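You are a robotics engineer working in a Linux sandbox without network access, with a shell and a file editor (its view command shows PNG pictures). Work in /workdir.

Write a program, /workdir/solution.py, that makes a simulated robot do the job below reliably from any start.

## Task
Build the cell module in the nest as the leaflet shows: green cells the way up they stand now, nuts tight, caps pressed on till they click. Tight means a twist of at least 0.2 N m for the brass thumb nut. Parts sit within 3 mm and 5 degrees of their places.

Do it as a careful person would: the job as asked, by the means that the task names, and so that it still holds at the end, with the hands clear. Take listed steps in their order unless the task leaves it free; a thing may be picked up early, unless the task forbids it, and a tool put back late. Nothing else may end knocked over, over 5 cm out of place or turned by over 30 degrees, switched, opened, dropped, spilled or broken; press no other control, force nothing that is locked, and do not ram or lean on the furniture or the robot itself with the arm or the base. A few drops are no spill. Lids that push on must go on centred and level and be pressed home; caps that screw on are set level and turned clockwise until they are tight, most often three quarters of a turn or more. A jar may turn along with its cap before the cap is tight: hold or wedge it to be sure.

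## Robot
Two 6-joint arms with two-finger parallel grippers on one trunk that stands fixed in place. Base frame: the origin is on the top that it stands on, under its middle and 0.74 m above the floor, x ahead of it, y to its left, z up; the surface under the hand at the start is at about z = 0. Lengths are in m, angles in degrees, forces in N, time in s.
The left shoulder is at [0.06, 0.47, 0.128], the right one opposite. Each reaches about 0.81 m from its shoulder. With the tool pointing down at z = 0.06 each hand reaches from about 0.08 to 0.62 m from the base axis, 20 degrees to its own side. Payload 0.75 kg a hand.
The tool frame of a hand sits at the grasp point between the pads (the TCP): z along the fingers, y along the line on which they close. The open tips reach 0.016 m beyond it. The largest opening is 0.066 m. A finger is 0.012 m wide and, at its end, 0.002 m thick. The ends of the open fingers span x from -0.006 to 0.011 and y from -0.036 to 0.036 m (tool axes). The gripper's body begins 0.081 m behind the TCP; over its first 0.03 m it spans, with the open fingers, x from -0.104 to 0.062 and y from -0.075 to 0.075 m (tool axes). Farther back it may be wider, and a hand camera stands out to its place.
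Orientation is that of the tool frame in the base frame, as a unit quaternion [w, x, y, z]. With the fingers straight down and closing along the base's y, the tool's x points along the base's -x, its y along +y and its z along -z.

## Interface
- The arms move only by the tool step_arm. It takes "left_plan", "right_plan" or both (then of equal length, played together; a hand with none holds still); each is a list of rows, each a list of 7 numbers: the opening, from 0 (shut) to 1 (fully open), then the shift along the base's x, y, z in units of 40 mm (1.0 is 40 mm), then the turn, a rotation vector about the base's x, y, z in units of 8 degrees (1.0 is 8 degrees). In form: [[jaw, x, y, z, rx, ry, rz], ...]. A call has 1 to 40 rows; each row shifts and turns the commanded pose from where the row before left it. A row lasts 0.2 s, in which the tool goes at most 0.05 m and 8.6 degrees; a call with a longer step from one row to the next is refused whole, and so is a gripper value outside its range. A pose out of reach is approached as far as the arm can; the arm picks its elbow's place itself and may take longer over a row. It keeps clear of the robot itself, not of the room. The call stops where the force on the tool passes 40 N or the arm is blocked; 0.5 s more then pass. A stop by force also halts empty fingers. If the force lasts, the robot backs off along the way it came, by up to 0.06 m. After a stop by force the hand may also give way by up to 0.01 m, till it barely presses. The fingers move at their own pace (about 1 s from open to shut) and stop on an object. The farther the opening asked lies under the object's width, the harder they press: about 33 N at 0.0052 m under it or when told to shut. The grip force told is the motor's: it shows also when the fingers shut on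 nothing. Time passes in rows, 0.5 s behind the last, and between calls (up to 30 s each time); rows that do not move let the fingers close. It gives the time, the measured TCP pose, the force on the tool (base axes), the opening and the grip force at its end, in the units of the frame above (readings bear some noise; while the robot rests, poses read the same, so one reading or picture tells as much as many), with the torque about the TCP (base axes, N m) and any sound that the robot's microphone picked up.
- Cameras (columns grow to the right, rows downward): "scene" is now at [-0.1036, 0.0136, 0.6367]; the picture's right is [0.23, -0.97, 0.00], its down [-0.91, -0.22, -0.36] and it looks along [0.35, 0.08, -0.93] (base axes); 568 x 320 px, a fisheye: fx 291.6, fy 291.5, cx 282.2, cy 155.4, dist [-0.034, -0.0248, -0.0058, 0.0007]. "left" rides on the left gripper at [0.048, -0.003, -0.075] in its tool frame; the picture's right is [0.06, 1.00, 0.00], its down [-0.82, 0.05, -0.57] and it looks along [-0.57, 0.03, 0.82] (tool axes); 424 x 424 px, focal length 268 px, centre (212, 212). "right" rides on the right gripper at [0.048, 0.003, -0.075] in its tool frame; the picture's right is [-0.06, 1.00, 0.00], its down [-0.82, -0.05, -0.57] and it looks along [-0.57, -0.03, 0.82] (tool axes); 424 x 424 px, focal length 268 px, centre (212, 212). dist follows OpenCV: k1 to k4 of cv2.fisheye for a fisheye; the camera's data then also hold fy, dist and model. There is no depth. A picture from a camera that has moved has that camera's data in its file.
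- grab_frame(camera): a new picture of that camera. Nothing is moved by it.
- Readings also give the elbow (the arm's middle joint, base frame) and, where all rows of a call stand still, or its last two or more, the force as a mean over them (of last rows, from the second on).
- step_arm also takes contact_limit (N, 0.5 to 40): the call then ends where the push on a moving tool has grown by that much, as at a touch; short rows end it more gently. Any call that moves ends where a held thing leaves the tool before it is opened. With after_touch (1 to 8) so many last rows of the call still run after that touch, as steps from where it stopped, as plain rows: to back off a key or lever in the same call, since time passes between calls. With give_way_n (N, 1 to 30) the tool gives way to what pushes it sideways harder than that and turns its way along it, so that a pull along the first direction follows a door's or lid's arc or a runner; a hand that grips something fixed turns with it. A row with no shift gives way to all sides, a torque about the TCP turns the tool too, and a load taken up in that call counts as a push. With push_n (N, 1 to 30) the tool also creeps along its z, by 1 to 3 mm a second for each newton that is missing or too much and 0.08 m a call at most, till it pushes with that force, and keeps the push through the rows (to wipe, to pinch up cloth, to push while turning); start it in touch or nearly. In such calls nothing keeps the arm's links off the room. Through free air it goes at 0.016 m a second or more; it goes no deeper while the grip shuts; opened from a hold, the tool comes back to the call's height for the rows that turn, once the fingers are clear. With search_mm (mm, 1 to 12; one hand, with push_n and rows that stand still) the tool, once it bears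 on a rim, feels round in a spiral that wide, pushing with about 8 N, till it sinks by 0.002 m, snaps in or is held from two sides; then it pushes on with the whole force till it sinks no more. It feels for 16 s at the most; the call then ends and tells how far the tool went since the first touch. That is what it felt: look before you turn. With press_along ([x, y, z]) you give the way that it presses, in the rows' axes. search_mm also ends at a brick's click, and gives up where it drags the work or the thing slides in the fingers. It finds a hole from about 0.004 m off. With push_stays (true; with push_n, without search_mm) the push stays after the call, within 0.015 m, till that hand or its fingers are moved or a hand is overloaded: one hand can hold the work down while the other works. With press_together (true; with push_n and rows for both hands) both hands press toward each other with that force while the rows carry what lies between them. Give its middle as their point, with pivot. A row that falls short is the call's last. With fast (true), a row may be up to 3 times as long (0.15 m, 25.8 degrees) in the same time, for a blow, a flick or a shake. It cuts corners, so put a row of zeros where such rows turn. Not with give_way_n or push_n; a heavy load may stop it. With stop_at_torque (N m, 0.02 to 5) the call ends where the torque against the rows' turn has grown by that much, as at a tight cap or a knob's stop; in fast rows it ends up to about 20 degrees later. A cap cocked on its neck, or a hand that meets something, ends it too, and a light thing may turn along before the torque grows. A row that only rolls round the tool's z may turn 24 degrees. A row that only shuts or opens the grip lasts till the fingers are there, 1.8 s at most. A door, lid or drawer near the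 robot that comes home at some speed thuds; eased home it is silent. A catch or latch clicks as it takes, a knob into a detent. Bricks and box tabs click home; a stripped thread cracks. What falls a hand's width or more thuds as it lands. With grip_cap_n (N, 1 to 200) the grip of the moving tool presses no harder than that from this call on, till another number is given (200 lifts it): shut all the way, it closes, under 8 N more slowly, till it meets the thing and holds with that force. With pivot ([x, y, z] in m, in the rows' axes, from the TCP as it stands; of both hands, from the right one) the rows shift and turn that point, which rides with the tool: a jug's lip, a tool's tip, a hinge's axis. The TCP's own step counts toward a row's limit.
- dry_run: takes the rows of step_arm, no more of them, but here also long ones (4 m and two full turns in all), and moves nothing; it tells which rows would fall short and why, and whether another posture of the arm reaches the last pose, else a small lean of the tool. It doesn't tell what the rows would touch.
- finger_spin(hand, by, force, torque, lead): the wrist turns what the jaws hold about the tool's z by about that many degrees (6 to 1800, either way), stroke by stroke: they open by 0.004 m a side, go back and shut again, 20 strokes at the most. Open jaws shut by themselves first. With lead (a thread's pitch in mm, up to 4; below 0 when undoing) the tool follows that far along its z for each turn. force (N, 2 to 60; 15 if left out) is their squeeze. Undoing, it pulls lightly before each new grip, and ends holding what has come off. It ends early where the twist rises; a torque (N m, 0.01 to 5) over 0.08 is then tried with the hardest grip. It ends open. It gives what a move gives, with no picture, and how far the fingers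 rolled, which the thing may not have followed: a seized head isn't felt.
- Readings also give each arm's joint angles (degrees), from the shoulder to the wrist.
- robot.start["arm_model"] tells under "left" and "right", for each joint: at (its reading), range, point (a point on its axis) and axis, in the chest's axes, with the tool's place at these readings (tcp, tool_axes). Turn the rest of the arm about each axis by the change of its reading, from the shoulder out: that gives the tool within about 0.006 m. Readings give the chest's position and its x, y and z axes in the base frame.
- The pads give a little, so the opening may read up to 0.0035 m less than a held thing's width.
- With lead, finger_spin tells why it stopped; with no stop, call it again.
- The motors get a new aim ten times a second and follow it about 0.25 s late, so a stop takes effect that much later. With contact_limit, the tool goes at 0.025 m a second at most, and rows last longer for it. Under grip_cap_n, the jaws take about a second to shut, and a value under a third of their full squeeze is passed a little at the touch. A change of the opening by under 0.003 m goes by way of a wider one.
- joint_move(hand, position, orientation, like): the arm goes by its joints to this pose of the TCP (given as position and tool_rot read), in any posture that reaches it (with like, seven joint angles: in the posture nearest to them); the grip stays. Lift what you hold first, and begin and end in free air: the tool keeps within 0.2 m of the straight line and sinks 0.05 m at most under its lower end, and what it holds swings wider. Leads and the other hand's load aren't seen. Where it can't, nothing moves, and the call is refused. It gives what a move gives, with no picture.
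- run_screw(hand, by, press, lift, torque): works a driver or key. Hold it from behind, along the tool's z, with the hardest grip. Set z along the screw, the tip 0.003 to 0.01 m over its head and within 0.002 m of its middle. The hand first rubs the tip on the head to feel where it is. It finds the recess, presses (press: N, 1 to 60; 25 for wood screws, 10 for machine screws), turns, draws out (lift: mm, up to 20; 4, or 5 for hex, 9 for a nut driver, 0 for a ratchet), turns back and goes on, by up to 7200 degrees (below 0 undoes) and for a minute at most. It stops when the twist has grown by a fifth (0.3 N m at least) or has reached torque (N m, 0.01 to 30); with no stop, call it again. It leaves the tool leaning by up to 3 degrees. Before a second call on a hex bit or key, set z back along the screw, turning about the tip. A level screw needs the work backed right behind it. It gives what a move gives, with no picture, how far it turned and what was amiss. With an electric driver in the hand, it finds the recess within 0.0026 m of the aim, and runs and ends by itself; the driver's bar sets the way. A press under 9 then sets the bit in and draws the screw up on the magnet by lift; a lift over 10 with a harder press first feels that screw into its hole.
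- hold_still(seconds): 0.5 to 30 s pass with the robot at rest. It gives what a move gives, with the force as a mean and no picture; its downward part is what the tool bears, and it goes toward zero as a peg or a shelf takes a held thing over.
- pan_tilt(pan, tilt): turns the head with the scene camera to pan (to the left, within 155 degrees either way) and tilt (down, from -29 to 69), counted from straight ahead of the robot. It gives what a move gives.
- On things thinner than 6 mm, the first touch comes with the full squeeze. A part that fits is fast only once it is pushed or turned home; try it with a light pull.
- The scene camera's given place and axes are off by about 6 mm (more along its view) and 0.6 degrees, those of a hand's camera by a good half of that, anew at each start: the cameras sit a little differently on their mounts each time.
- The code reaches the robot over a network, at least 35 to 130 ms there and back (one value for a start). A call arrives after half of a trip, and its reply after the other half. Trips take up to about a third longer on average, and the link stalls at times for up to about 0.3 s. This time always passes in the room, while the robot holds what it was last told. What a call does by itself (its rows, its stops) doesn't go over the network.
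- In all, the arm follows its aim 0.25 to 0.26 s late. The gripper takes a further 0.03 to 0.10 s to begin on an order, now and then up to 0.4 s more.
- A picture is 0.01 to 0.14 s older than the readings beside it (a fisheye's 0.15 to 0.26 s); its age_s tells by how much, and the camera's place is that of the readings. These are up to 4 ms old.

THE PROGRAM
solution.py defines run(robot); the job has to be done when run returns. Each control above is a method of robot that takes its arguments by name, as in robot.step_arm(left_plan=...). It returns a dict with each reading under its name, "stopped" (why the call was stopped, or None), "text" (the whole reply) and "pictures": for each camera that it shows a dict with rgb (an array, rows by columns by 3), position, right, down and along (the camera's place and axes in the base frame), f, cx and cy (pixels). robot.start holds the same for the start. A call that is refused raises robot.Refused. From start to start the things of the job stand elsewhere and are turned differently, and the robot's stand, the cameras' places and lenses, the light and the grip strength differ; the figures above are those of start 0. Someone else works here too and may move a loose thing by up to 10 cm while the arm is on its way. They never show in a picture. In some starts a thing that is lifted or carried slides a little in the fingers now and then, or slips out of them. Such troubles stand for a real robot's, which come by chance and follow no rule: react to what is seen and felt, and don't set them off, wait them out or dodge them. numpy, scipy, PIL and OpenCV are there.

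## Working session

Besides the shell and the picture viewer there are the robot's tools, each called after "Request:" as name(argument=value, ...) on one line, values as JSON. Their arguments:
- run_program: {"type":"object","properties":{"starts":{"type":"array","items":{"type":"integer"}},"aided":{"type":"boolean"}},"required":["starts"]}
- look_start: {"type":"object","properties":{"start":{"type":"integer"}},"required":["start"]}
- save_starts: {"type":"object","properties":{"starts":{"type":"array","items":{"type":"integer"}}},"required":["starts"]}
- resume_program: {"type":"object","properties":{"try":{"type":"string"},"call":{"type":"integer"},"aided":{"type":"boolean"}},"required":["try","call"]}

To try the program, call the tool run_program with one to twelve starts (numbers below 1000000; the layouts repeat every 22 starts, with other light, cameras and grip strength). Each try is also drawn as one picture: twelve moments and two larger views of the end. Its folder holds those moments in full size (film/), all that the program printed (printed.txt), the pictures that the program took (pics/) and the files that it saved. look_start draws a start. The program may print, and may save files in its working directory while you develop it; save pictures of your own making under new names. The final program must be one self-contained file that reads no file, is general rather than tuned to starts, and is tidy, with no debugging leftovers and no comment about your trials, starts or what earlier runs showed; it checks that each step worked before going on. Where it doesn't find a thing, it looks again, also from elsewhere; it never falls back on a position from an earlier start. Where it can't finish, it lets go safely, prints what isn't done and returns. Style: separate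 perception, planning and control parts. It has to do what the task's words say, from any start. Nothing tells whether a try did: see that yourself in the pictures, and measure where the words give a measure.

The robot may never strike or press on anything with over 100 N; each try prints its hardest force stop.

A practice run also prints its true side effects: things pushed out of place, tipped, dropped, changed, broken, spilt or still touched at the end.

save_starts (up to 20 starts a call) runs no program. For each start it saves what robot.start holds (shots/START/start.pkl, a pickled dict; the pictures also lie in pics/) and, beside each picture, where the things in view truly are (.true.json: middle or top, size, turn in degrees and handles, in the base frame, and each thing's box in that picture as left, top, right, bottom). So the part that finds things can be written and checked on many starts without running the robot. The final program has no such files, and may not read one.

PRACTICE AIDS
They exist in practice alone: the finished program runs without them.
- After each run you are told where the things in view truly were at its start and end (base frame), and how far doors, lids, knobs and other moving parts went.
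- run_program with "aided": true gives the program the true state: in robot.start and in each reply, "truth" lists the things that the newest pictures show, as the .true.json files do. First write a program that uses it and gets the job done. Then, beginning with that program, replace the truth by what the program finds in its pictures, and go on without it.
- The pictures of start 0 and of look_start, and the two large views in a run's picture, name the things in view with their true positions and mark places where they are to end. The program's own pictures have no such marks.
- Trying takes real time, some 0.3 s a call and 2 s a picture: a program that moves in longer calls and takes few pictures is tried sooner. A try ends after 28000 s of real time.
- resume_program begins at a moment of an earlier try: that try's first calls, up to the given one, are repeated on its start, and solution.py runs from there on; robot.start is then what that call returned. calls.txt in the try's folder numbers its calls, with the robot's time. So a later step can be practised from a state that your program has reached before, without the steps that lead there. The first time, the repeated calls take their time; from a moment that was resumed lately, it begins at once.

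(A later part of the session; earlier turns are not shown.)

View /workdir/runs/039_start65/film.png

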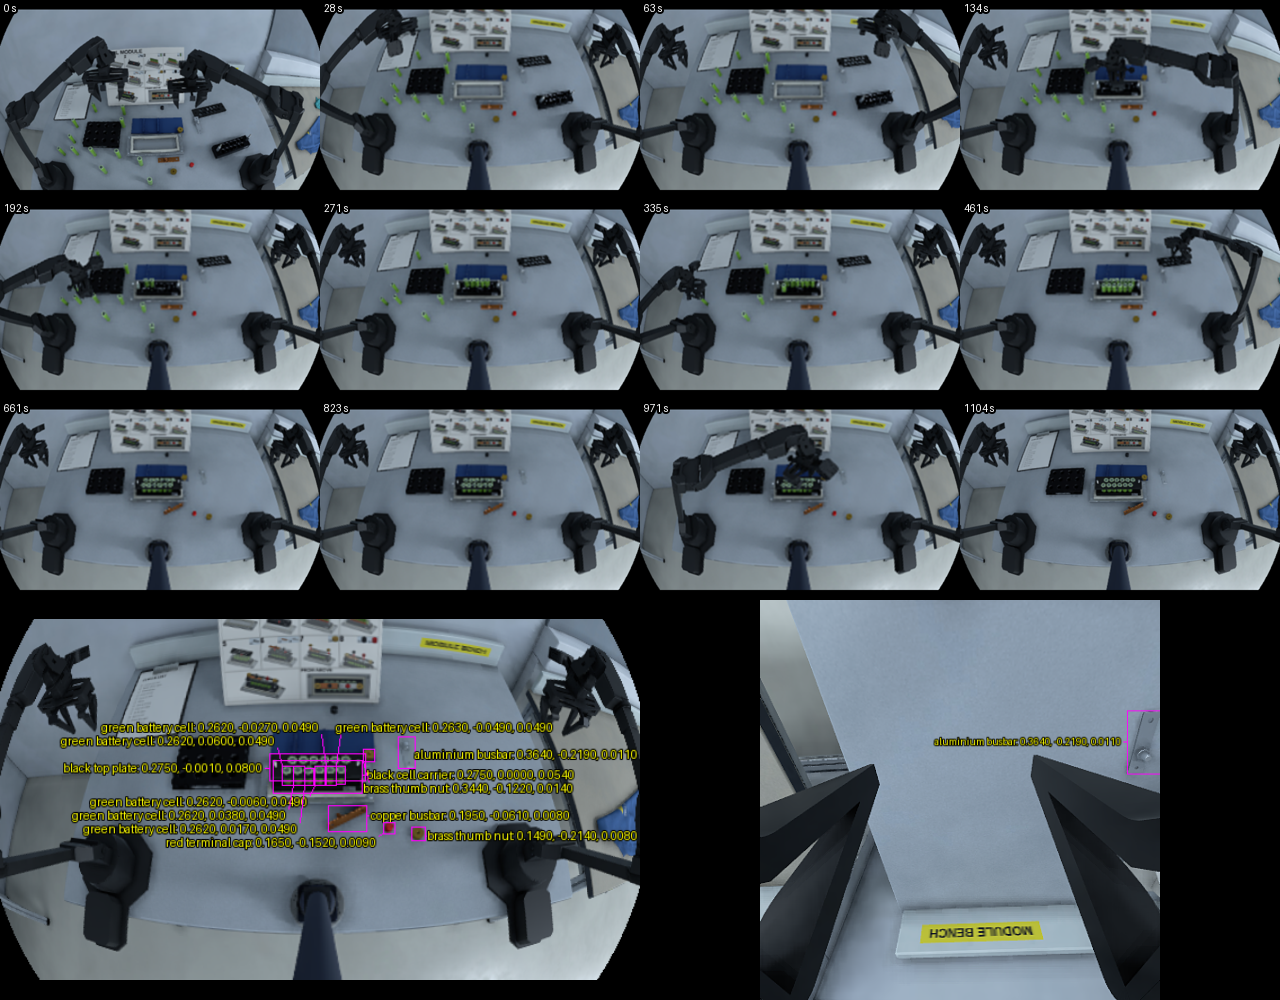

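```bash
cd /workdir; grep -l "plan_for_seat" dev/*.py | xargs ls -lt | head -5; sed -n 110,240p src/10_geometry.py; grep -n "def at_rest" -A16 src/35_finding.py; grep -n "def on_its_side" -B3 -A40 src/35_finding.py | head -70; sed -n 108,144p src/25_robot.py
```

```text
-rw-r--r-- 1 agent agent 127541 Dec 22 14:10 dev/sol.py
-rw-r--r-- 1 agent agent   1547 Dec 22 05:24 dev/b7.py
-rw-r--r-- 1 agent agent    452 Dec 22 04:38 dev/b2.py
-rw-r--r-- 1 agent agent   1170 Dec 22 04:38 dev/p3.py
-rw-r--r-- 1 agent agent    855 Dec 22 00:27 dev/mem.py
        self.corners = np.array(corners, float)
        planes = np.unique(ConvexHull(self.corners).equations.round(4) + 0.0, axis=0)
        self.planes = planes[np.arange(self.FACES) % len(planes)]
        self.centre = self.corners.mean(0)
        self.radius = length(self.corners - self.centre).max()


def block(xs, ys, zs):
    return Solid(list(itertools.product(xs, ys, zs)))


def slab(long, wide, zs):
    return block((-long / 2, long / 2), (-wide / 2, wide / 2), zs)


def spokes(count):
    angles = (np.arange(count) + 0.5) * 2 * np.pi / count
    return np.stack([np.cos(angles), np.sin(angles), np.zeros(count)], axis=1)


def drum(radius, zs, x=0.0):
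    return Solid(np.vstack([radius * spokes(12) + (x, 0, z) for z in zs]))


def surface(solids, spacing):
    """Points on the faces of solids, about the spacing apart."""
    points = []
    for solid in solids:
        for triangle in solid.corners[ConvexHull(solid.corners).simplices]:
            count = math.ceil(2 * length(triangle - np.roll(triangle, 1, 0)).max() / spacing)
            shares = [(a, b, count - a - b) for a in range(count + 1) for b in range(count + 1 - a)]
            points.append(np.array(shares) @ triangle / count)
    points = np.vstack([*(solid.corners for solid in solids), *points])
    return points[np.unique((points / spacing).round(), axis=0, return_index=True)[1]]


class Obstacles:
    """The solids of several things in the base frame, for sight lines and clearances."""

    def __init__(self, things):
        planes, centres, radii = [np.zeros((0, Solid.FACES, 4))], [np.zeros((0, 3))], [[]]
        for thing in things:
            planes.append(thing.shape.planes @ inverse(thing.pose))
            centres.append(carry(thing.pose, thing.shape.centres))
            radii.append(thing.shape.radii)
        self.planes, self.centres, self.radii = map(np.concatenate, (planes, centres, radii))

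    def hide(self, eye, points):
        """Tells for each point whether a solid lies between it and the eye."""
        rays = unit(points - eye)
        towards = self.centres - eye
        along = rays @ towards.T
        near = dot(towards, towards) - along ** 2 < self.radii ** 2
        ray, solid = np.nonzero(near & (along - self.radii < length(points - eye)[:, None]))
        planes = self.planes[solid]
        start = planes[..., :3] @ eye + planes[..., 3] + 0.5
        end = np.einsum("nkj,nj->nk", planes[..., :3], (points - rays)[ray]) + planes[..., 3] + 0.5
        crossing = start / np.where(start == end, 1e-9, start - end)
        enter = np.where(start > 0, np.where(end > 0, 2, crossing), 0).max(1, initial=0)
        leave = np.where(end > 0, np.where(start > 0, -1, crossing), 1).min(1, initial=1)
        hidden = np.zeros(len(points), bool)
        hidden[ray[enter < leave]] = True
        return hidden

    def gaps(self, points, limit=25.0):
        """The distance of each point from the nearest solid, up to the limit."""
        squares = (dot(points, points)[:, None] - 2 * points @ self.centres.T
                   + dot(self.centres, self.centres))
        point, solid = np.nonzero(squares < (self.radii + limit) ** 2)
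        planes = self.planes[solid]
        outside = np.einsum("nkj,nj->nk", planes[..., :3], points[point]) + planes[..., 3]
        gaps = np.full(len(points), limit)
        np.minimum.at(gaps, point, outside.max(1, initial=-np.inf))
        return gaps


class Chart:
    """A grid of places on the bench; rows run along x and columns along y."""

    def __init__(self, low, high, step):
        self.low, self.high, self.step = np.array(low, float), np.array(high, float), step
        self.shape = tuple(int(count) + 1 for count in (self.high - self.low) // step)

    def points(self, z):
        places = self.low + self.step * np.moveaxis(np.indices(self.shape), 0, -1)
        return np.dstack([places, np.full(self.shape, z)])


class Terrain:
    """The height of the things over the bench, round a place or everywhere."""

    def __init__(self, things, around=None):
        self.chart = Chart((-150, -720), (820, 720), 3.5) if around is None else Chart(around[:2] - 285, around[:2] + 285, 1.5)
        self.heights, self.widened = np.zeros(self.chart.shape, np.float32), {}
        places = self.chart.points(0)[..., :2]
        for thing in things:
            for solid in thing.shape.solids:
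                cells = self.cells(carry(thing.pose, solid.corners))
                patch = tuple(slice(indices.min(), indices.max() + 1) for indices in cells)
                planes = solid.planes @ inverse(thing.pose)
                tops = planes[:, 2] >= 0
                bounds = -(places[patch] @ planes[:, :2].T + planes[:, 3]) / (planes[:, 2] + np.where(tops, 1e-4, -1e-4))
                top, bottom = bounds[..., tops].min(-1), bounds[..., ~tops].max(-1)
                self.heights[patch] = np.maximum(self.heights[patch], np.where(top >= bottom, top, 0))

    def cells(self, points):
        return tuple(np.clip((points[..., k] - self.chart.low[k]) / self.chart.step + 0.5, 0, count - 1).astype(int)
                     for k, count in enumerate(self.chart.shape))

    def height(self, points, margin):
        """The greatest height within the margin of each point."""
        if margin not in self.widened:
            reach = round(margin / self.chart.step)
            disc = np.hypot(*np.mgrid[-reach:reach + 1, -reach:reach + 1]) < reach + 0.45
            self.widened[margin] = cv2.dilate(self.heights, disc.astype(np.uint8))
        return self.widened[margin][self.cells(points)]

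    def clearance(self, poses, points, margin):
        """For each pose, how far the points stay above all that lies within the margin of them."""
        placed = points @ np.swapaxes(poses[..., :3, :3], -1, -2) + poses[..., None, :3, 3]
        return (placed[..., 2] - self.height(placed, margin)).min(-1)


215:def at_rest(thing, terrain):
216-    """The thing as it would rest on the level surface below it that is nearest in height."""
217-    floors = np.append(terrain.height(carry(thing.pose, thing.shape.points), 0), 0)
218-    floor = floors[np.abs(floors - thing.corners[:, 2].min()).argmin()]
219-    return thing.laid(np.append(thing.centre[:2], floor), thing.resting_axes)
220-
221-
222-def best_fit(views, name, poses, scene):
223-    """Fits a thing from several poses, both freely and at rest, which is the likelier. Gives the
224-    best credibility and the thing as it fits there."""
225-    free = [make(name, pose) for pose in poses]
226-    views = nearest_views(views, free[0].centre)
227-    if not views:
228-        return 0.0, free[0]
229-    if free[0].shape.radii[0] > 60:
230-        fit(views, [sliding(thing) for thing in free], scene, (24, 16, 10, 6))
231-    fit(views, [sliding(thing) if name in FIXTURES else floating(thing, 4, 15) for thing in free], scene, (7, 5, 3, 2))
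72-    return frame(middle - axes @ SHAPES[name].centre, axes)
73-
74-
75:def on_its_side(yaw):
76-    return turn(Z * yaw) @ turn(Y * 90)
77-
78-
79-def bar_poses(stud_hole, pin_hole):
80-    """The poses of a bar with its holes at these points."""
81-    along = unit(stud_hole - pin_hole)
82-    across = unit(np.cross(Z, along))
83-    flat = np.column_stack([along, across, np.cross(along, across)])
84-    middle = np.array([(BAR_STUD_X + BAR_PIN_X) / 2, 0, BAR_TOP - 1])
85-    return [frame((stud_hole + pin_hole) / 2, flat @ turn(X * roll)) @ frame(-middle)
86-            for roll in (0, -35, 35, -70, 70, -105, 105, 180)]
87-
88-
89-def tilted_poses(name, middle, tilts):
90-    """Poses of a round thing about a middle, for pairs of a tilt and a step in its direction."""
91-    return [about_middle(name, middle, turn(Z * yaw) @ turn(Y * tilt)) for tilt, step in tilts for yaw in range(0, 360, step)]
92-
93-
94-def cell_proposals(finder, known):
95-    hidden = [thing for thing in known if thing.name in ("leaflet", "cell")]
96-    places = [[frame(foot)] for foot in finder.columns("green", (15, 33, 43, 53), 0.25, hidden)]
97-    for z in (9, 24):
98-        for pose in finder.oblongs("green", z, (62, 16), np.arange(0, 180, 15.0), 0.4, hidden, band=5):
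99-            places.append([about_middle("cell", pose[:3, 3] + Z * z, on_its_side(yaw_of(pose[:3, 0]) + end))
100-                           for end in (0, 180)])
101-    if len(hidden) > 8:
102-        middles = finder.lumps("green", np.arange(10, 44, 6.0), 14, 0.2, hidden)
103-        places += [tilted_poses("cell", middle, ((0, 360), (25, 60), (55, 30), (90, 30))) for middle in middles[:4]]
104-    return places
105-
106-
107-def bar_proposals(finder, name, known):
108-    hidden = [thing for thing in known if thing.name in ("leaflet", "cell", "nut")]
109-    spots = finder.lumps("spot", np.arange(2, 40, 2.5), 1.5, 0.12, hidden)
110-    pairs = [(a, b) for number, a in enumerate(spots) for b in spots[:number]
111-             if abs(length(a - b) - (BAR_STUD_X - BAR_PIN_X)) < 4][:6]
112-    if name == "copper bar":
113-        for z in (5, 17):
114-            found = finder.oblongs("copper", z, (88, 18), np.arange(0, 180, 10.0), 0.3, hidden, band=6)
115-            pairs += [carry(pose, [(36, 0, z), (-36, 0, z)]) for pose in found[:1]]
    def mast_gap(self, joints):
        """How far the forearm's axis stays from the mast's."""
        swing, lean, bend = np.radians(np.moveaxis(joints[..., :3, None], -2, 0))
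        outward = np.cos(swing) * X - self.side * np.sin(swing) * Y
        upper, fore = lean + math.atan2(UPPER_ARM[0], UPPER_ARM[2]), lean + bend
        elbow = self.shoulder + length(UPPER_ARM) * (np.sin(upper) * outward + np.cos(upper) * Z)
        points = elbow + np.multiply.outer(np.linspace(60, FOREARM + 20, 7), np.sin(fore) * outward + np.cos(fore) * Z)
        return length(np.cross(points - MAST_ENDS[0], unit(MAST_ENDS[1] - MAST_ENDS[0]))).min(0)


# Sections of a finger: z, its span in x, and its span outwards from the opening.
FINGER = ((16, (-2.5, 7.5), (0, 1.5)), (-30, (-23, 20), (3.2, 24.5)),
          (-50, (-32, 25.4), (4.7, 28)), (-74, (-25, 18), (6.5, 28)))
TIP, PAD_X = FINGER[0][0], 2.5
PALM = [block((-31, 17), (-78, 78), (-97, -73)), block((-43, 20), (-30, 30), (-134, -97)),
        block((-118, -43), (-26, 26), (-138, -97)), block((17, 58), (-12, 12), (-93, -73)),
        block((-45, 45), (-45, 45), (-228, -134))]


@functools.cache
def fingers_shape(opening):
    return Shape([Solid([(x, side * (opening / 2 + y), z) for z, xs, ys in FINGER for x in xs for y in ys])
                  for side in (-1, 1)])


@functools.cache
def hand_shape(opening):
    return Shape([*PALM, *fingers_shape(opening).solids])


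UPPER_ARM_SHAPE = Shape([block((-25, 25), (-55, 55), (-30, 325)), block((0, 90), (-55, 55), (265, 335))])
FOREARM_SHAPE = Shape([block((-30, 30), (-50, 50), (-30, 320))])
ARM_STAND = Shape([drum(110, (0, 16)), drum(68, (16, 150)), block((-200, 0), (-50, 50), (0, 75))])
MAST = Shape([drum(52, (0, 65)), drum(40, (65, 112)), Solid(np.vstack([20 * spokes(12) + end for end in MAST_ENDS]))])
STANDS = [Thing("mast", MAST, np.eye(4)), *(Thing("stand", ARM_STAND, level(60, y)) for y in (-470, 470))]
```

```bash
cd /workdir && wc -l src/*.py && ls bak && cat build.py && cat src/45_planning.py
```

```text
   232 src/10_geometry.py
   277 src/20_shapes.py
   144 src/25_robot.py
   302 src/30_views.py
   277 src/35_finding.py
   190 src/40_bench.py
   355 src/45_planning.py
    96 src/48_seats.py
   196 src/50_control.py
   272 src/60_handling.py
   213 src/70_job.py
  2554 total
src_01
src_02
src_03
src_04
src_05
src_06
src_07
src_08
src_09
src_10
src_11
src_12
src_13
import sys,glob,base64,zlib,pickle
parts=[open(f).read() for f in sorted(glob.glob('/workdir/src/[0-9]*.py'))]
src=''.join(parts).rstrip()+'\n'
open('/workdir/dev/sol.py','w').write(src)
extra=''.join('\n\n'+open('/workdir/dev/'+f).read() for f in sys.argv[1:] if f.endswith('.py'))
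cp=[open(f,'rb').read() for f in sys.argv[1:] if f.endswith('.pkl')]
if extra: extra+='\nSTATES=[pickle.loads(s) for s in pickle.loads(zlib.decompress(base64.b64decode(%r)))]\n'%base64.b64encode(zlib.compress(pickle.dumps(cp)))
extra+=''.join(a+'\n' for a in sys.argv[1:] if '=' in a)
if 'lib' not in sys.argv: open('/workdir/solution.py','w').write(src+extra)
# ======================================================================================
# Planning: clearances, grips and ways
# ======================================================================================

# Grades of room round the fingers: their gap to the thing, their margin to others, the cost.
ROOM = ((7.0, 4.5, 0.0), (4.5, 3.0, 0.7), (2.5, 1.5, 3.0))
BODY_MARGIN, BODY_CLEARANCE, TIP_CLEARANCE = 10.5, 4.0, 1.2
HOVER_RISE, HOVER_CLEARANCE = 45.0, 18.0
HOP_COST = 5.0
LEG_SHIFT, LEG_TURN = 32.0, 6.0
SIGHT_ANGLE, CAMERA_PLACE = 21.0, np.array([48.0, 0, -75])

# The robot keeps a hand out of about these balls on its stand's axis: height and radius.
STAND_BALLS = ((0, 132), (167, 32))


def finger_points(heights, spacing):
    """Points round both fingers at these tool z, and the side (1 or -1) of each."""
    sections = np.array([(z, *xs, *ys) for z, xs, ys in FINGER[::-1]])
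    points = []
    for z in heights:
        x0, x1, y0, y1 = (np.interp(z, sections[:, 0], column) for column in sections.T[1:])
        xs, ys = (np.linspace(a, b, 1 + math.ceil((b - a) / spacing)) for a, b in ((x0, x1), (y0, y1)))
        points += [(x, y, z) for x in xs for y in ys if x in (x0, x1) or y in (y0, y1)]
    return np.vstack([points, np.multiply(points, (1, -1, 1))]), np.repeat([1, -1], len(points))


TIP_POINTS = finger_points((16, 13, 10, 6, 1, -5, -12, -20, -28), 6.5)
ROOT_POINTS = finger_points((-40, -52, -64), 15.0)
PALM_POINTS = surface(PALM, 17.0)
FOREARM_POINTS = surface(FOREARM_SHAPE.solids, 25.0)


def opened(fingers, openings):
    points, sides = fingers
    return points + np.multiply.outer(np.multiply.outer(openings, sides / 2), Y)


def hand_points(opening):
    return np.vstack([opened(TIP_POINTS, opening), opened(ROOT_POINTS, opening), PALM_POINTS])


@functools.cache
def hand_tree(opening):
    return KDTree(hand_points(opening))


def stand_gap(model, tools, opening):
    """For some tool poses, how far the hand is outside the room that is kept free round its stand."""
    gaps = []
    for z, radius in STAND_BALLS:
        middles = np.einsum("ni,nij->nj", (*model.shoulder[:2], z) - tools[:, :3, 3], tools[:, :3, :3])
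        gaps.append(hand_tree(opening).query(middles, distance_upper_bound=radius + 30)[0] - radius)
    return np.min(gaps, axis=0)


def hovering(pose, points, terrain):
    """The pose raised until the points are well clear of everything."""
    return shifted(pose, Z * max(HOVER_RISE, HOVER_CLEARANCE - terrain.clearance(pose, points, BODY_MARGIN)))


class Grips:
    """Ways to hold a thing: tool poses in its frame, with the width between the pads, a cost,
    and by how much the line of closing may slope."""

    def __init__(self, tools, widths, costs, slopes):
        self.tools, self.widths, self.costs, self.slopes = map(np.array, (tools, widths, costs, slopes))


def pinches(name):
    """Where a thing may be pinched: the point, the line of closing, the width, how far the
    fingertips reach beyond the point, and a cost."""
    if name == "cell":
        return [(z * Z, Y, 2 * CELL_RADIUS, beyond, cost) for z, beyond, cost in
                ((56, 9, 0), (59, 6, 0.5), (59, 4, 3), (45, 6, 2), (33, 6, 2), (12, 6, 3), (33, 3, 5))]
    if name == "nut":
        return [(z * Z, Y, 2 * NUT_RADIUS, beyond, cost) for z, beyond, cost in ((9, 5, 0), (10, 3.5, 1.5), (9, 2, 4))]
    if name.endswith("cap"):
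        return [(z * Z, Y, 2 * CAP_RADIUS, beyond, cost) for z, beyond, cost in ((11, 6, 0), (12, 3.5, 0.7), (7, 3.5, 1))]
    if name == "carrier":
        return (slab_pinches((0, -12, 12, -28, 28, -50, 50), CARRIER_WIDE, ((23, 7, 0),))
                + edge_pinches((0,), CARRIER_WIDE, CARRIER_TOP))
    if name == "plate":
        return (slab_pinches((0, -12, 12, -28, 28, -50, 50, -75, 75), CARRIER_WIDE, ((6, 3.5, 0), (7.5, 3, 1), (4, 3.5, 1)))
                + edge_pinches((0, -40, 40), CARRIER_WIDE, PLATE_TOP))
    posts = [(POST_X * X + z * Z, turn(Z * yaw) @ Y, 2 * POST_RADIUS, beyond, cost + abs(math.sin(math.radians(yaw))))
             for yaw in range(0, 360, 15) for z, beyond, cost in ((17.5, 4.5, 0), (19, 3.5, 0.7))]
    return (posts + slab_pinches((8, -30, 30), BAR_WIDE, ((2.5, 3, 3), (1, 2, 4)))
            + edge_pinches((8, -30, 30), BAR_WIDE, BAR_TOP))


def slab_pinches(xs, wide, depths):
    return [(x * X + z * Z, side * Y, wide, beyond, cost + abs(x) / 12)
            for x in xs for side in (-1, 1) for z, beyond, cost in depths]


def edge_pinches(xs, wide, thick):
    """Pinches across the thickness of a slab, for when it stands on a long edge."""
    return [(np.array([x, edge * (wide / 2 - 4), thick / 2]), side * Z, thick, 4, 4 + abs(x) / 12)
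            for x in xs for edge in (-1, 1) for side in (-1, 1)]


@functools.cache
def grips_of(name):
    """The grips from all sides at which the hand is clear of the thing itself. Those at which
    the fingers would catch on it if they came a little too low cost more, and so do those at
    which the camera sees a nut end on, and cannot tell its tilt."""
    own, grips = Obstacles([make(name, np.eye(4))]), []
    for point, closing, width, beyond, cost in pinches(name):
        fingers = opened(TIP_POINTS, width + 2)
        body = np.vstack([opened(ROOT_POINTS, width + 7), PALM_POINTS])
        across = -Y * np.sign(point[1]) if closing[2] else -Z
        for spin in np.arange(-40, 41, 20) if closing[2] else np.arange(-180, 180, 7.5 if name in ROUND else 10):
            approach = turn(closing * spin) @ across
            tool = frame(point, np.column_stack([np.cross(closing, approach), closing, approach]))
            tool = tool @ frame((0 if name == "nut" else -PAD_X, 0, beyond - TIP))
            if own.gaps(carry(tool, fingers), 3).min() > 0.3 and own.gaps(carry(tool, body), 9).min() > 8:
                catching = own.gaps(carry(tool, fingers) + 3 * across, 3).min() < 0.3
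                end_on = name == "nut" and abs(unit(carry(tool, CAMERA_PLACE) - point)[2]) > 0.95
                grips.append((tool, width, cost + 2 * catching + 3 * end_on, 48 if closing[2] else 33))
    return Grips(*zip(*grips))


def likenesses(name, pose):
    """The poses in which a thing looks and fits the same as in this one."""
    if name in ROUND:
        across = np.cross(Z, pose[:3, 2])
        spin = yaw_of(across @ pose[:3, :3]) if length(across) > 0.05 else 0
        return np.array([pose @ level(0, 0, 0, spin + yaw) for yaw in range(0, 360, 15)])
    return np.array([pose @ level(0, 0, 0, yaw) for yaw in ((0,) if name.endswith("bar") else (0, 180))])


def posture_cost(model, tools, rises, opening=FULL_OPENING):
    """How awkward some tool poses are for an arm that must also hover above them."""
    above = tools.copy()
    above[:, 2, 3] += rises
    joints = model.joints(above)
    costs = (2.5 * ramp(joints[:, 2], 70, 28) ** 2 + ramp(joints[:, 4], 45, 15) + ramp(joints[:, 4], 105, 122)
             + (joints[:, 3] / 110) ** 2 + (joints[:, 5] / 190) ** 4)
    gaps = np.min([stand_gap(model, poses, opening) for poses in (tools, (tools + above) / 2, above)], axis=0)
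    costs += np.where(gaps > -14, 12 * ramp(gaps, 16, -14) ** 1.5, np.inf)
    for pose in model.shunned:
        alike = np.einsum("nij,ij->n", tools[:, :3, :3], pose[:3, :3]) > 1 + 2 * math.cos(math.radians(25))
        costs += 2.5 * (alike & (length(tools[:, :2, 3] - pose[:2, 3]) < 50))
    steady = np.abs(joints - model.joints(tools)).max(1) < 45
    return np.where(model.reaches(tools) & model.reaches(above) & steady, costs, np.inf)


class Site:
    """A thing's pose, and for each arm and grip what it costs to hold the thing there."""

    def __init__(self, name, poses, grips, others, models, most_lean=82):
        self.poses, self.grips = poses, grips
        tools = poses[:, None] @ grips.tools
        lean, roll = angle_between(tools[..., :3, 2], -Z), np.abs(angle_between(tools[..., :3, 1], Z) - 90)
        usable = (lean < most_lean) & (roll < grips.slopes)
        usable[usable] = np.any([model.reaches(tools[usable]) for model in models], axis=0)
        self.gaps, costs = np.zeros(usable.shape), np.full((len(models), *usable.shape), np.inf)
        if usable.any():
            terrain = Terrain(others, poses[0, :3, 3])
            widths = np.broadcast_to(grips.widths, usable.shape)[usable]
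            self.gaps[usable], room, rises = self.room(terrain, tools[usable], widths)
            rises = np.maximum(rises, hovering(poses[0], SHAPES[name].points, terrain)[2, 3] - poses[0, 2, 3])
            common = room + (lean[usable] / 40) ** 2 + np.minimum(roll[usable] / 8, 2.2) ** 2
            opening = min(round(np.median(widths)) + 14, FULL_OPENING)
            for number, model in enumerate(models):
                costs[number][usable] = common + posture_cost(model, tools[usable], rises, opening)
        self.best, self.costs = costs.argmin(1), costs.min(1) + grips.costs / 2

    @staticmethod
    def room(terrain, tools, widths):
        """For each tool pose: the fingers' gap, the cost of the room there, and the rise to hover."""
        body = np.minimum(terrain.clearance(tools, PALM_POINTS, BODY_MARGIN),
                          terrain.clearance(tools, opened(ROOT_POINTS, widths + 8), BODY_MARGIN))
        gaps, costs = np.zeros(len(tools)), np.full(len(tools), np.inf)
        for gap, margin, cost in ROOM:
            rest = np.flatnonzero(np.isinf(costs) & (body > BODY_CLEARANCE))
            fingers = opened(TIP_POINTS, np.minimum(widths[rest] + 2 * gap, FULL_OPENING))
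            free = rest[terrain.clearance(tools[rest], fingers, margin) > TIP_CLEARANCE]
            gaps[free], costs[free] = gap, cost
        lowest = np.minimum(body, terrain.clearance(tools, opened(TIP_POINTS, widths + 8), BODY_MARGIN))
        return gaps, costs + ramp(body, 20, BODY_CLEARANCE), np.maximum(HOVER_RISE, HOVER_CLEARANCE - lowest)

    def choice(self, arm, grip):
        """The likeness of the pose that suits an arm and a grip, and the fingers' opening there."""
        best = self.best[arm, grip]
        return self.poses[best], min(self.grips.widths[grip] + 2 * self.gaps[best, grip], FULL_OPENING)


class Move:
    """One carry of a thing, from a site to another, and the cost of the route that it begins."""

    def __init__(self, thing, source, target, cost, final):
        costs = source.costs + target.costs
        self.arm, grip = np.unravel_index(costs.argmin(), costs.shape)
        self.thing, self.cost, self.final = thing, cost, final
        self.grip, self.width = source.grips.tools[grip], source.grips.widths[grip]
        self.start, self.opening = source.choice(self.arm, grip)
        self.end, self.release = target.choice(self.arm, grip)


def free_spots(things, radius, count):
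    """Places on the bench with room for a thing, the most central first."""
    terrain = Terrain(things)
    room = cv2.distanceTransform((terrain.heights == 0).astype(np.uint8), cv2.DIST_L2, 5) * terrain.chart.step
    places = terrain.chart.points(0)
    within = (places[..., 0] > 50 + radius / 2) & (places[..., 0] < 440) & (np.abs(places[..., 1] + 50) < 330)
    scores = np.minimum(room - radius, 45) / 45 - length((places - (170, 0, 0)) * (0.7, 1, 1)) / 350 + 2
    found = peaks(np.where(within & (room > radius + 12), scores, 0)[None], terrain.chart, 0, 75)
    return [np.array([x, y, 0]) for _, _, x, y in found[:count]]


def resting_poses(thing, others):
    """Poses in which a thing can be put down on the bench for a new grip. A flat thing that has
    to be turned over may be let go on an edge, from where it tips onto its underside."""
    ways_up = [np.eye(3)]
    if thing.tilt > 45:
        ways_up.append(thing.resting_axes)
        if thing.name in ROUND:
            ways_up.append(on_its_side(0))
        else:
            ways_up += [turn(axis * tilt) for axis in (X, -X, Y, -Y) for tilt in (35, 52)]
    ways_up = [turn(Z * yaw) @ axes for axes in ways_up
               for yaw in range(0, 360, 360 if thing.name in ROUND and abs(axes[2, 2]) > 0.99 else 45)]
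    radius = length((thing.shape.corners - thing.shape.centre) * (1, 1, thing.tilt > 45)).max()
    spots = free_spots(others, radius, max(3, 40 // (len(ways_up) + 3)))
    return [thing.laid(spot, axes).pose for spot in spots for axes in ways_up]


def plan_rest(load, others, model):
    """The pose in which an arm best puts down its load, and the fingers' opening there. A load
    that has slid up between the fingers is let go a little above the bench."""
    thing = load.thing
    grips, stable = Grips([inverse(load.in_hand)], [load.opening + 1], [0], [60]), resting_poses(thing, others)
    as_held = [thing.laid(pose[:3, 3] * (1, 1, 0), thing.pose[:3, :3]).pose for pose in stable]
    for poses, height in ((stable, 0), (stable, 3), (as_held, 0), (stable, 7), (as_held, 7), (as_held, 18)):
        sites = [Site(thing.name, likenesses(thing.name, shifted(pose, Z * height)), grips, others, [model])
                 for pose in poses]
        usable = [site for site in sites if site.costs.min() < np.inf]
        if usable:
            return min(usable, key=lambda site: site.costs.min()).choice(0, 0)
    return None


def plan_move(bench, things, goal, models, to_come=()):
    """The first carry of the cheapest route that takes one of the things to the goal, if need be
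    by way of the bench. Without a goal, it ends upright on the bench, clear also of the things to
    come. Hops that leave a thing the same way up cost more each time, so that they come to an end."""
    name, grips = things[0].name, grips_of(things[0].name)

    def site(pose, others, **options):
        return Site(name, likenesses(name, pose), grips, others, models, **options)

    def best_move(targets, remaining):
        costs = np.array([target.costs.ravel() for target in targets])
        routes = np.array([(costs + source.costs.ravel()).min(1) + remaining for source in sources])
        first, second = np.unravel_index(routes.argmin(), routes.shape)
        return Move(things[first], sources[first], targets[second], routes.min(), targets[second] in seats)

    sources = [site(thing.pose, bench.without(thing)) for thing in things]
    if min(source.costs.min() for source in sources) == np.inf:
        return None
    seats = [] if goal is None else [site(goal, bench.without(things[0]), most_lean=52 if name == "cell" else 36)]
    moves = [best_move(seats, 0)] if seats else []
    if not moves or moves[0].cost > 1.6 * HOP_COST:
        awkward = max(things, key=lambda thing: thing.tilt)
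        others = [*bench.without(awkward), *to_come]
        stops = [site(pose, others) for pose in resting_poses(awkward, [*bench.things, *to_come])]
        same_way_up = np.array([abs(angle_between(stop.poses[0, :3, 2], Z) - awkward.tilt) < 20 for stop in stops])
        moves += [best_move(stops, remaining_costs(stops, seats) + 1.5 * bench.hops[name] * same_way_up)] if stops else []
    return min((move for move in moves if move.cost < np.inf), key=lambda move: move.cost, default=None)


def remaining_costs(stops, seats):
    """For each stop on the bench, the cost of getting the thing upright and from there into its seat."""
    tilts = np.array([angle_between(stop.poses[0, :3, 2], Z) for stop in stops])
    costs, tipping = np.array([stop.costs.ravel() for stop in stops]), (tilts > 1) & (tilts < 60)
    remaining = np.where(tilts < 60, tilts / 15, np.inf)
    for seat in seats:
        remaining = HOP_COST + np.where(tipping, remaining + 1, (costs + seat.costs.ravel()).min(1))
    for _ in range(2):
        onward = (costs + (costs + remaining[:, None]).min(0)).min(1) + HOP_COST
        remaining = np.where(tipping, remaining, np.minimum(remaining, onward))
    return remaining


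def plan_reach(point, models):
    """The arm and the tool pose that best reach straight down to a point."""
    tools = np.array([frame(point, tool_axes(heading)) for heading in range(0, 360, 15)])
    costs = np.array([posture_cost(model, tools, HOVER_RISE) for model in models])
    arm, best = np.unravel_index(costs.argmin(), costs.shape)
    return arm, tools[best]


def plan_look(place, sights, things, models):
    """The arm and the tool pose from which a hand camera best sees a place, past its fingers.
    Each sight is a heading, a tilt from the vertical, a distance and a cost. None if none will do."""
    terrain, obstacles, options = Terrain(things), Obstacles(things), []
    for (heading, tilt, distance, cost), (number, model) in itertools.product(sights, enumerate(models)):
        eye = place - distance * tool_axes(heading, tilt)[:, 2]
        tool = frame(eye, tool_axes(heading, tilt - SIGHT_ANGLE)) @ frame(-model.mount[:3, 3])
        if terrain.clearance(tool, hand_points(FULL_OPENING), BODY_MARGIN) > HOVER_CLEARANCE:
            cost += posture_cost(model, tool[None], 10)[0] + 3 * obstacles.hide(eye, place[None])[0]
            options.append((cost, number, tool))
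    cost, number, tool = min(options, key=lambda option: option[0], default=(np.inf, 0, None))
    return (number, tool) if cost < np.inf else None


def sights_round(heading, distance):
    return [(heading + aside, tilt, distance, abs(aside) / 60 + abs(tilt - 28) / 30)
            for aside in range(-40, 41, 20) for tilt in (-15, 5, 18, 28)]


def sights_of_end(outward):
    """Sights of a face that looks along this direction."""
    sights = [(heading, tilt, distance) for heading in yaw_of(-outward) + np.arange(0, 360, 30)
              for tilt in (15, 35, 50, 62) for distance in (150, 190, 240)]
    return [(*sight, 4 + 600 * tool_axes(*sight[:2])[:, 2] @ outward / sight[2]) for sight in sights]


def joint_leg(model, start, end):
    """Joint angles from start (left out) to end, in steps that fit into rows."""
    poses = [model.nominal(start + share * (end - start)) for share in np.linspace(0, 1, 7)]
    steps = np.array([step_between(a, b) for a, b in zip(poses, poses[1:])])
    count = max(1, math.ceil(6 * max(length(steps[:, :3]).max() / LEG_SHIFT, length(steps[:, 3:]).max() / LEG_TURN)))
    return np.linspace(start, end, count + 1)[1:]


def raised(model, joints, rise):
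    """The joints with the tool higher: straight up if that is in reach, else by the shoulder."""
    pose = model.tool(joints)
    if model.reaches(shifted(pose, Z * rise)) and rise < 120:
        return model.joints(shifted(pose, Z * rise))
    radius = max(250, length(pose[:2, 3] - model.shoulder[:2]))
    return joints - np.eye(6)[1] * min(math.degrees(rise / radius), joints[1] - JOINT_LOW[1] - 5)


def plan_way(model, start, end, terrain, points):
    """Legs of joint angles on which the points (in the tool's frame) and the forearm pass
    over the terrain, as low as they can; None if there is no such way."""
    if np.isnan(end).any():
        return None
    lowest = [carry(model.tool(joints), points)[:, 2].min() for joints in (start, end)]
    near = length(model.tool(start)[:2, 3] - model.tool(end)[:2, 3]) < 60
    for height in (0 if near else 80, 100, 125, 160, 200, 270, 350):
        stops = [start, *(raised(model, joints, height - low) if height > low + 2 else joints
                          for joints, low in zip((start, end), lowest)), end]
        across = np.linspace(stops[1], stops[2], 3 * len(joint_leg(model, stops[1], stops[2])) + 1)
        tools, forearms = np.array([(model.tool(joints), model.links(joints)[1]) for joints in across]).swapaxes(0, 1)
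        if (terrain.clearance(tools, points, BODY_MARGIN).min() > 11
                and terrain.clearance(forearms, FOREARM_POINTS, 2 * BODY_MARGIN).min() > 11):
            return [joint_leg(model, a, b) for a, b in zip(stops, stops[1:]) if a is not b]
    return None
```

```bash
cd /workdir && cat src/48_seats.py && cat src/70_job.py
```

```text
# ======================================================================================
# Planning: the module as the leaflet shows it
# ======================================================================================


class Seat:
    """A place in the module: the part's pose in the frame of what bears it, the height above that
    pose at which it first meets something, the height at which it is let go, by how much it may
    stand proud after that, and how far to the side it may seem to be when it is let go."""

    def __init__(self, name, bearer, pose, mouth, release=0.0, proud=4.2, play=7.0):
        self.name, self.bearer, self.pose = name, bearer, pose
        self.mouth, self.release, self.proud, self.play = mouth, release, proud, play

    def goal(self, bench):
        return bench.named(self.bearer)[0].pose @ self.pose

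    def holds(self, bench, thing):
        misses = thing.corners - thing.at(like_pose(thing, self.goal(bench), thing.pose)).corners
        return (thing.name == self.name and length(misses[:, :2]).max() < 4
                and misses[:, 2].mean() < self.proud and np.ptp(misses[:, 2]) < 5)


PLATE_Z, BAR_Z = STUD_SHOULDER, STUD_SHOULDER + PLATE_TOP
BAR_X, NUT_Z, CAP_Z = STUD_X - BAR_STUD_X, BAR_Z + BAR_TOP, BAR_Z + POST_FOOT
SEATS = [Seat("carrier", "nest", level(0, 0, NEST_FLOOR), NEST_TOP - NEST_FLOOR),
         *(Seat("cell", "carrier", level(x, y, POCKET_FLOOR), CARRIER_TOP - POCKET_FLOOR, 15, 6) for x, y in POCKETS),
         Seat("plate", "carrier", level(0, 0, PLATE_Z), STUD_TOP - PLATE_Z),
         Seat("copper bar", "carrier", level(-BAR_X, 0, BAR_Z, 180), STUD_TOP - BAR_Z),
         Seat("aluminium bar", "carrier", level(BAR_X, 0, BAR_Z), STUD_TOP - BAR_Z),
         *(Seat("nut", "carrier", level(x, 0, NUT_Z), STUD_TOP - NUT_Z, 7.5, 12.5, 3) for x in (-STUD_X, STUD_X)),
         Seat("black cap", "carrier", level(-BAR_X - POST_X, 0, CAP_Z), POST_TOP - POST_FOOT, 0, 4.5),
         Seat("red cap", "carrier", level(BAR_X + POST_X, 0, CAP_Z), POST_TOP - POST_FOOT, 0, 4.5)]


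def like_pose(thing, goal, like):
    """The pose that is as good as the goal for a thing, and is turned most like a given one."""
    if thing.name in ROUND:
        upright = turn_onto(like[:3, 2], goal[:3, 2]) @ like[:3, :3]
        return frame(goal[:3, 3], upright)
    return min(likenesses(thing.name, goal), key=lambda pose: length(step_between(pose, like)))


def reaching_over(thing, others, margin=0.0, depth=0.0):
    """Those of the others that reach over a thing, or at most so deep into it."""
    terrain, found = Terrain([thing], thing.centre), []
    for other in others:
        points = carry(other.pose, other.shape.points)
        heights = terrain.height(points, margin)
        if ((heights > 0) & (points[:, 2] > heights - depth)).any():
            found.append(other)
    return found


def topmost(thing, bench):
    """The thing itself or, if others lie on it, the one that has to be taken off first."""
    pile = [thing]
    while above := reaching_over(pile[-1], [other for other in bench.loose() if other not in pile]):
        pile.append(above[0])
    return pile[-1]


def finished_module(bench):
    carrier = make("carrier", SEATS[0].goal(bench))
    return [carrier, *(make(seat.name, carrier.pose @ seat.pose) for seat in SEATS[1:])]


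def hemmed_in(bench, models):
    """The loose parts that would be hard to grip once the module stands in the nest."""
    fixed = bench.without(*bench.loose()) + finished_module(bench)
    return [thing for thing in bench.loose() if thing.name != "carrier"
            and Site(thing.name, likenesses(thing.name, thing.pose), grips_of(thing.name), fixed, models).costs.min() > 5]


def plan_clearing(bench, things, models):
    """A carry that takes the first of the things that can be moved to a free place."""
    moves = (plan_move(bench, [topmost(thing, bench)], None, models, finished_module(bench)) for thing in things)
    return next(filter(None, moves), None)


def plan_for_seat(bench, seat, models):
    """The next carry towards filling a seat. It may clear away what would be hemmed in, or what
    lies in the seat, on the part, or too close beside it."""
    part = make(seat.name, seat.goal(bench))
    blockers = reaching_over(part, bench.loose(), 1.5, 2 * part.shape.centre[2] + 2)
    wanted = blockers or bench.loose(seat.name)
    ready = [thing for thing in wanted
             if thing.name == seat.name and topmost(thing, bench) is thing and set(blockers) <= {thing}]
    gaps = {thing: Obstacles(wanted).gaps(thing.corners, 40).min() for thing in bench.loose() if thing not in ready}
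    goal, neighbours = shifted(part.pose, Z * seat.release), sorted((thing for thing in gaps if gaps[thing] < 40), key=gaps.get)
    return (not bench.module and plan_clearing(bench, hemmed_in(bench, models), models)
            or ready and plan_move(bench, ready, goal, models)
            or plan_clearing(bench, neighbours, models)
            or plan_move(bench, wanted[:1], None if blockers else goal, models))


# ======================================================================================
# Control: looking for things
# ======================================================================================

# Where the left hand looks from: x, y, z, heading, pitch and roll. The right hand mirrors it.
SURVEY = np.array([(220, 120, 270, 0, -30, 0), (240, 200, 190, -35, 5, 25), (340, 160, 160, -70, 25, -20),
                   (260, 130, 200, -95, 10, 20), (140, 200, 220, -90, -30, 0), (70, 190, 220, -100, -5, 0),
                   (130, 130, 230, -175, 0, 0), (220, 360, 270, -120, -30, 0), (380, 280, 270, -170, -30, 0),
                   (380, 40, 270, -170, -30, 0), (460, 200, 270, 90, -30, 0), (380, 440, 270, 150, -30, 0),
                   (400, 400, 270, 30, -10, 0)])
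SURVEY_CHANGES = ((-30, -30, -30, 25, 10, 0), (20, 30, -20, -25, 10, 0), (0, 0, 0, 0, 0, 0))
HEAD_POSES = ((0, 62), (15, 56), (-15, 68))
FLOORS = (0, 18, 36, 54, 72)


class Scout:
    """Takes the cameras round the bench to find the things."""

    def __init__(self, rig, bench, handler):
        self.rig, self.bench, self.handler = rig, bench, handler
        self.sweeps = [SURVEY + change for change in 3 * SURVEY_CHANGES]
        self.headings, self.last_lost = itertools.count(0, 37), {}

    def tour(self, arm, stations):
        """Looks from some stations high over the bench, of which nothing need be known."""
        views = []
        for station in stations:
            arm.swing(arm.model.joints(mirrored(arm.model.side, *station)))
            arm.set_fingers(FULL_OPENING)
            views.append(arm.look())
        arm.swing(arm.model.joints(mirrored(arm.model.side, *PARKED)))
        return views

    def survey(self, head_pose):
        """Finds the nest, calibrates the arms, and takes stock of the bench."""
        rig, bench = self.rig, self.bench
        for arm in rig.arms:
            self.tour(arm, [])
        overview = rig.look(*head_pose)
        if not bench.find_nest(overview):
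            raise Setback("the nest is not in sight")
        views = [view for arm in rig.arms for view in self.tour(arm, SURVEY)]
        bench.calibrate(overview, views, rig.models)
        bench.find_leaflet([overview, *views])
        bench.take_first_stock(overview, views, rig.models)
        if bench.concord(views, rig.models) < 0.65:
            raise Setback("the cameras do not agree with each other")
        bench.note_way_up(views)

    def look_from(self, number, pose):
        arm = self.rig.arms[number]
        arm.jaw = 1.0
        self.handler.travel(arm, pose)
        return arm.look()

    def look_round(self, place, distance):
        """Views of a place from four sides, which differ from one time to the next."""
        first = next(self.headings)
        looks = [plan_look(place, sights_round(first + heading, distance), self.bench.things, self.rig.models)
                 for heading in range(0, 360, 90)]
        return [self.look_from(*look) for look in sorted(filter(None, looks), key=lambda look: look[0])]

    def take_stock(self, views, area=BENCH):
        self.bench.forget_vanished(views)
        for floor in FLOORS:
            self.bench.take_stock(views, area, floor)

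    def look_everywhere(self):
        if not self.sweeps:
            raise Setback(f"the {' and the '.join(self.bench.missing())} cannot be found")
        views, stations = [], self.sweeps.pop(0)
        for number, model in enumerate(self.rig.models):
            poses = [mirrored(model.side, *station) for station in stations]
            views += [self.look_from(number, pose) for pose in poses if model.reaches(pose)]
        self.take_stock(views)

    def search(self, lost, seat):
        """Looks for a lost thing round its last place, and then farther and farther off."""
        bench, goal = self.bench, seat.goal(self.bench)
        self.last_lost[lost.name] = lost.at(lost.pose)
        at_seat = lost.name == seat.name and length((lost.pose - goal)[:2, 3]) < 20
        place = goal[:3, 3] if at_seat else lost.centre * (1, 1, 0) + 20 * Z
        for distance in (240, 330):
            if lost.name in bench.missing():
                views = self.look_round(place, distance)
                if at_seat and bench.find_over(lost, like_pose(lost, goal, lost.pose), seat.mouth + 3, views) > STOCK[lost.name][1]:
                    bench.add(lost)
                self.take_stock(views, Chart(place[:2] - 0.7 * distance, place[:2] + 0.7 * distance, 2.0))
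        if lost.name in bench.missing():
            self.look_everywhere()

    def search_again(self, seat):
        if seat.name in self.last_lost:
            self.search(self.last_lost[seat.name], seat)
        else:
            self.look_everywhere()

    def check_round(self, part, seat):
        """Looks from all sides whether a part sits in its seat."""
        goal = like_pose(part, seat.goal(self.bench), part.pose)
        score = self.bench.find_over(part, goal, seat.mouth + 3, self.look_round(goal[:3, 3], 240))
        if score < 0.27 or not seat.holds(self.bench, part):
            raise Setback(f"the {part.name} does not sit in its seat", part)

    def inspect(self, thing):
        """Looks at the ends of a round thing, the upper one first, until it is sure which is which."""
        outwards = sorted((thing.pose[:3, 2], -thing.pose[:3, 2]), key=lambda outward: -outward[2])
        for outward in outwards:
            if thing in self.bench.unsure and outward[2] > -0.5:
                end = thing.centre + outward * thing.shape.height / 2
                if look := plan_look(end, sights_of_end(outward), self.bench.things, self.rig.models):
                    views = [self.look_from(*look)]
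                    if not self.bench.confirm(thing, views):
                        raise Setback(f"the {thing.name} is not where it was", thing)
                    self.bench.tell_ends(thing, views)


# ======================================================================================
# Control: the job
# ======================================================================================

MOST_STEPS = 20


class Builder:
    """Fills the seats in their order. Each step starts from what is known of the bench, so after
    a setback the next step simply takes up the job as it then stands."""

    def __init__(self, robot):
        self.rig, self.bench = Rig(robot), Bench()
        self.handler = Handler(self.rig, self.bench)
        self.scout = Scout(self.rig, self.bench, self.handler)
        self.trouble = None

    def attempt(self, action, *arguments):
        """Tells whether an action went through without a setback."""
        try:
            action(*arguments)
            return True
        except Setback as setback:
            self.trouble = setback
        except (ArithmeticError, LookupError, ValueError) as error:
            self.trouble = Setback(f"a reckoning failed ({error})")
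        self.handler.shun_last_aim()
        self.bench.forget(self.trouble.thing)
        return False

    def step(self, seat):
        """Does the next thing that a seat needs."""
        bench, handler = self.bench, self.handler
        for arm in self.rig.arms:
            handler.free(arm)
        while bench.lost:
            self.scout.search(bench.lost.pop(), seat)
        if not bench.loose(seat.name):
            self.scout.search_again(seat)
        for part in bench.loose(seat.name):
            self.scout.inspect(part)
            if seat.holds(bench, part):
                return self.fasten(part, seat)
        self.carry(seat)

    def carry(self, seat):
        parts = self.bench.loose(seat.name)
        if not parts:
            raise Setback(f"the {seat.name} cannot be found")
        move = plan_for_seat(self.bench, seat, self.rig.models)
        if move is None:
            raise Setback(f"there is no way to grip the {seat.name}", parts[0])
        arm = self.handler.pick(move)
        if move.final:
            self.handler.insert(arm, move, seat)
        else:
            self.bench.hops[move.thing.name] += 1
            self.handler.set_down(arm, move.end, move.release)

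    def fasten(self, part, seat):
        if seat.name.endswith("bar"):
            self.scout.check_round(part, seat)
        if seat.name == "nut":
            self.handler.tighten(part, seat)
        if seat.name.endswith("cap") and CLICK not in self.rig.heard:
            self.handler.press(part, seat)
        part.pose = seat.goal(self.bench)
        self.bench.module.append(part)
        self.bench.hops.clear()
        for model in self.rig.models:
            model.shunned.clear()

    def build(self):
        module, steps = self.bench.module, [0] * len(SEATS)
        if not any(self.attempt(self.scout.survey, head_pose) for head_pose in HEAD_POSES):
            return
        if self.bench.missing():
            self.attempt(self.scout.look_everywhere)
        while len(module) < len(SEATS) and steps[len(module)] < MOST_STEPS:
            steps[len(module)] += 1
            self.attempt(self.step, SEATS[len(module)])

    def withdraw(self):
        """Lets go of everything and takes the hands clear."""
        for arm in self.rig.arms:
            self.handler.free(arm)
            self.handler.park(arm)


def run(robot):
    builder = Builder(robot)
    builder.build()
    trouble, undone = builder.trouble, [seat.name for seat in SEATS[len(builder.bench.module):]]
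    if not any(builder.attempt(builder.withdraw) for _ in range(3)):
        print(f"The hands could not be taken clear: {builder.trouble}.")
    print(f"Not fitted: {', '.join(undone)}. Last trouble: {trouble}." if undone else "The module is built.")
```

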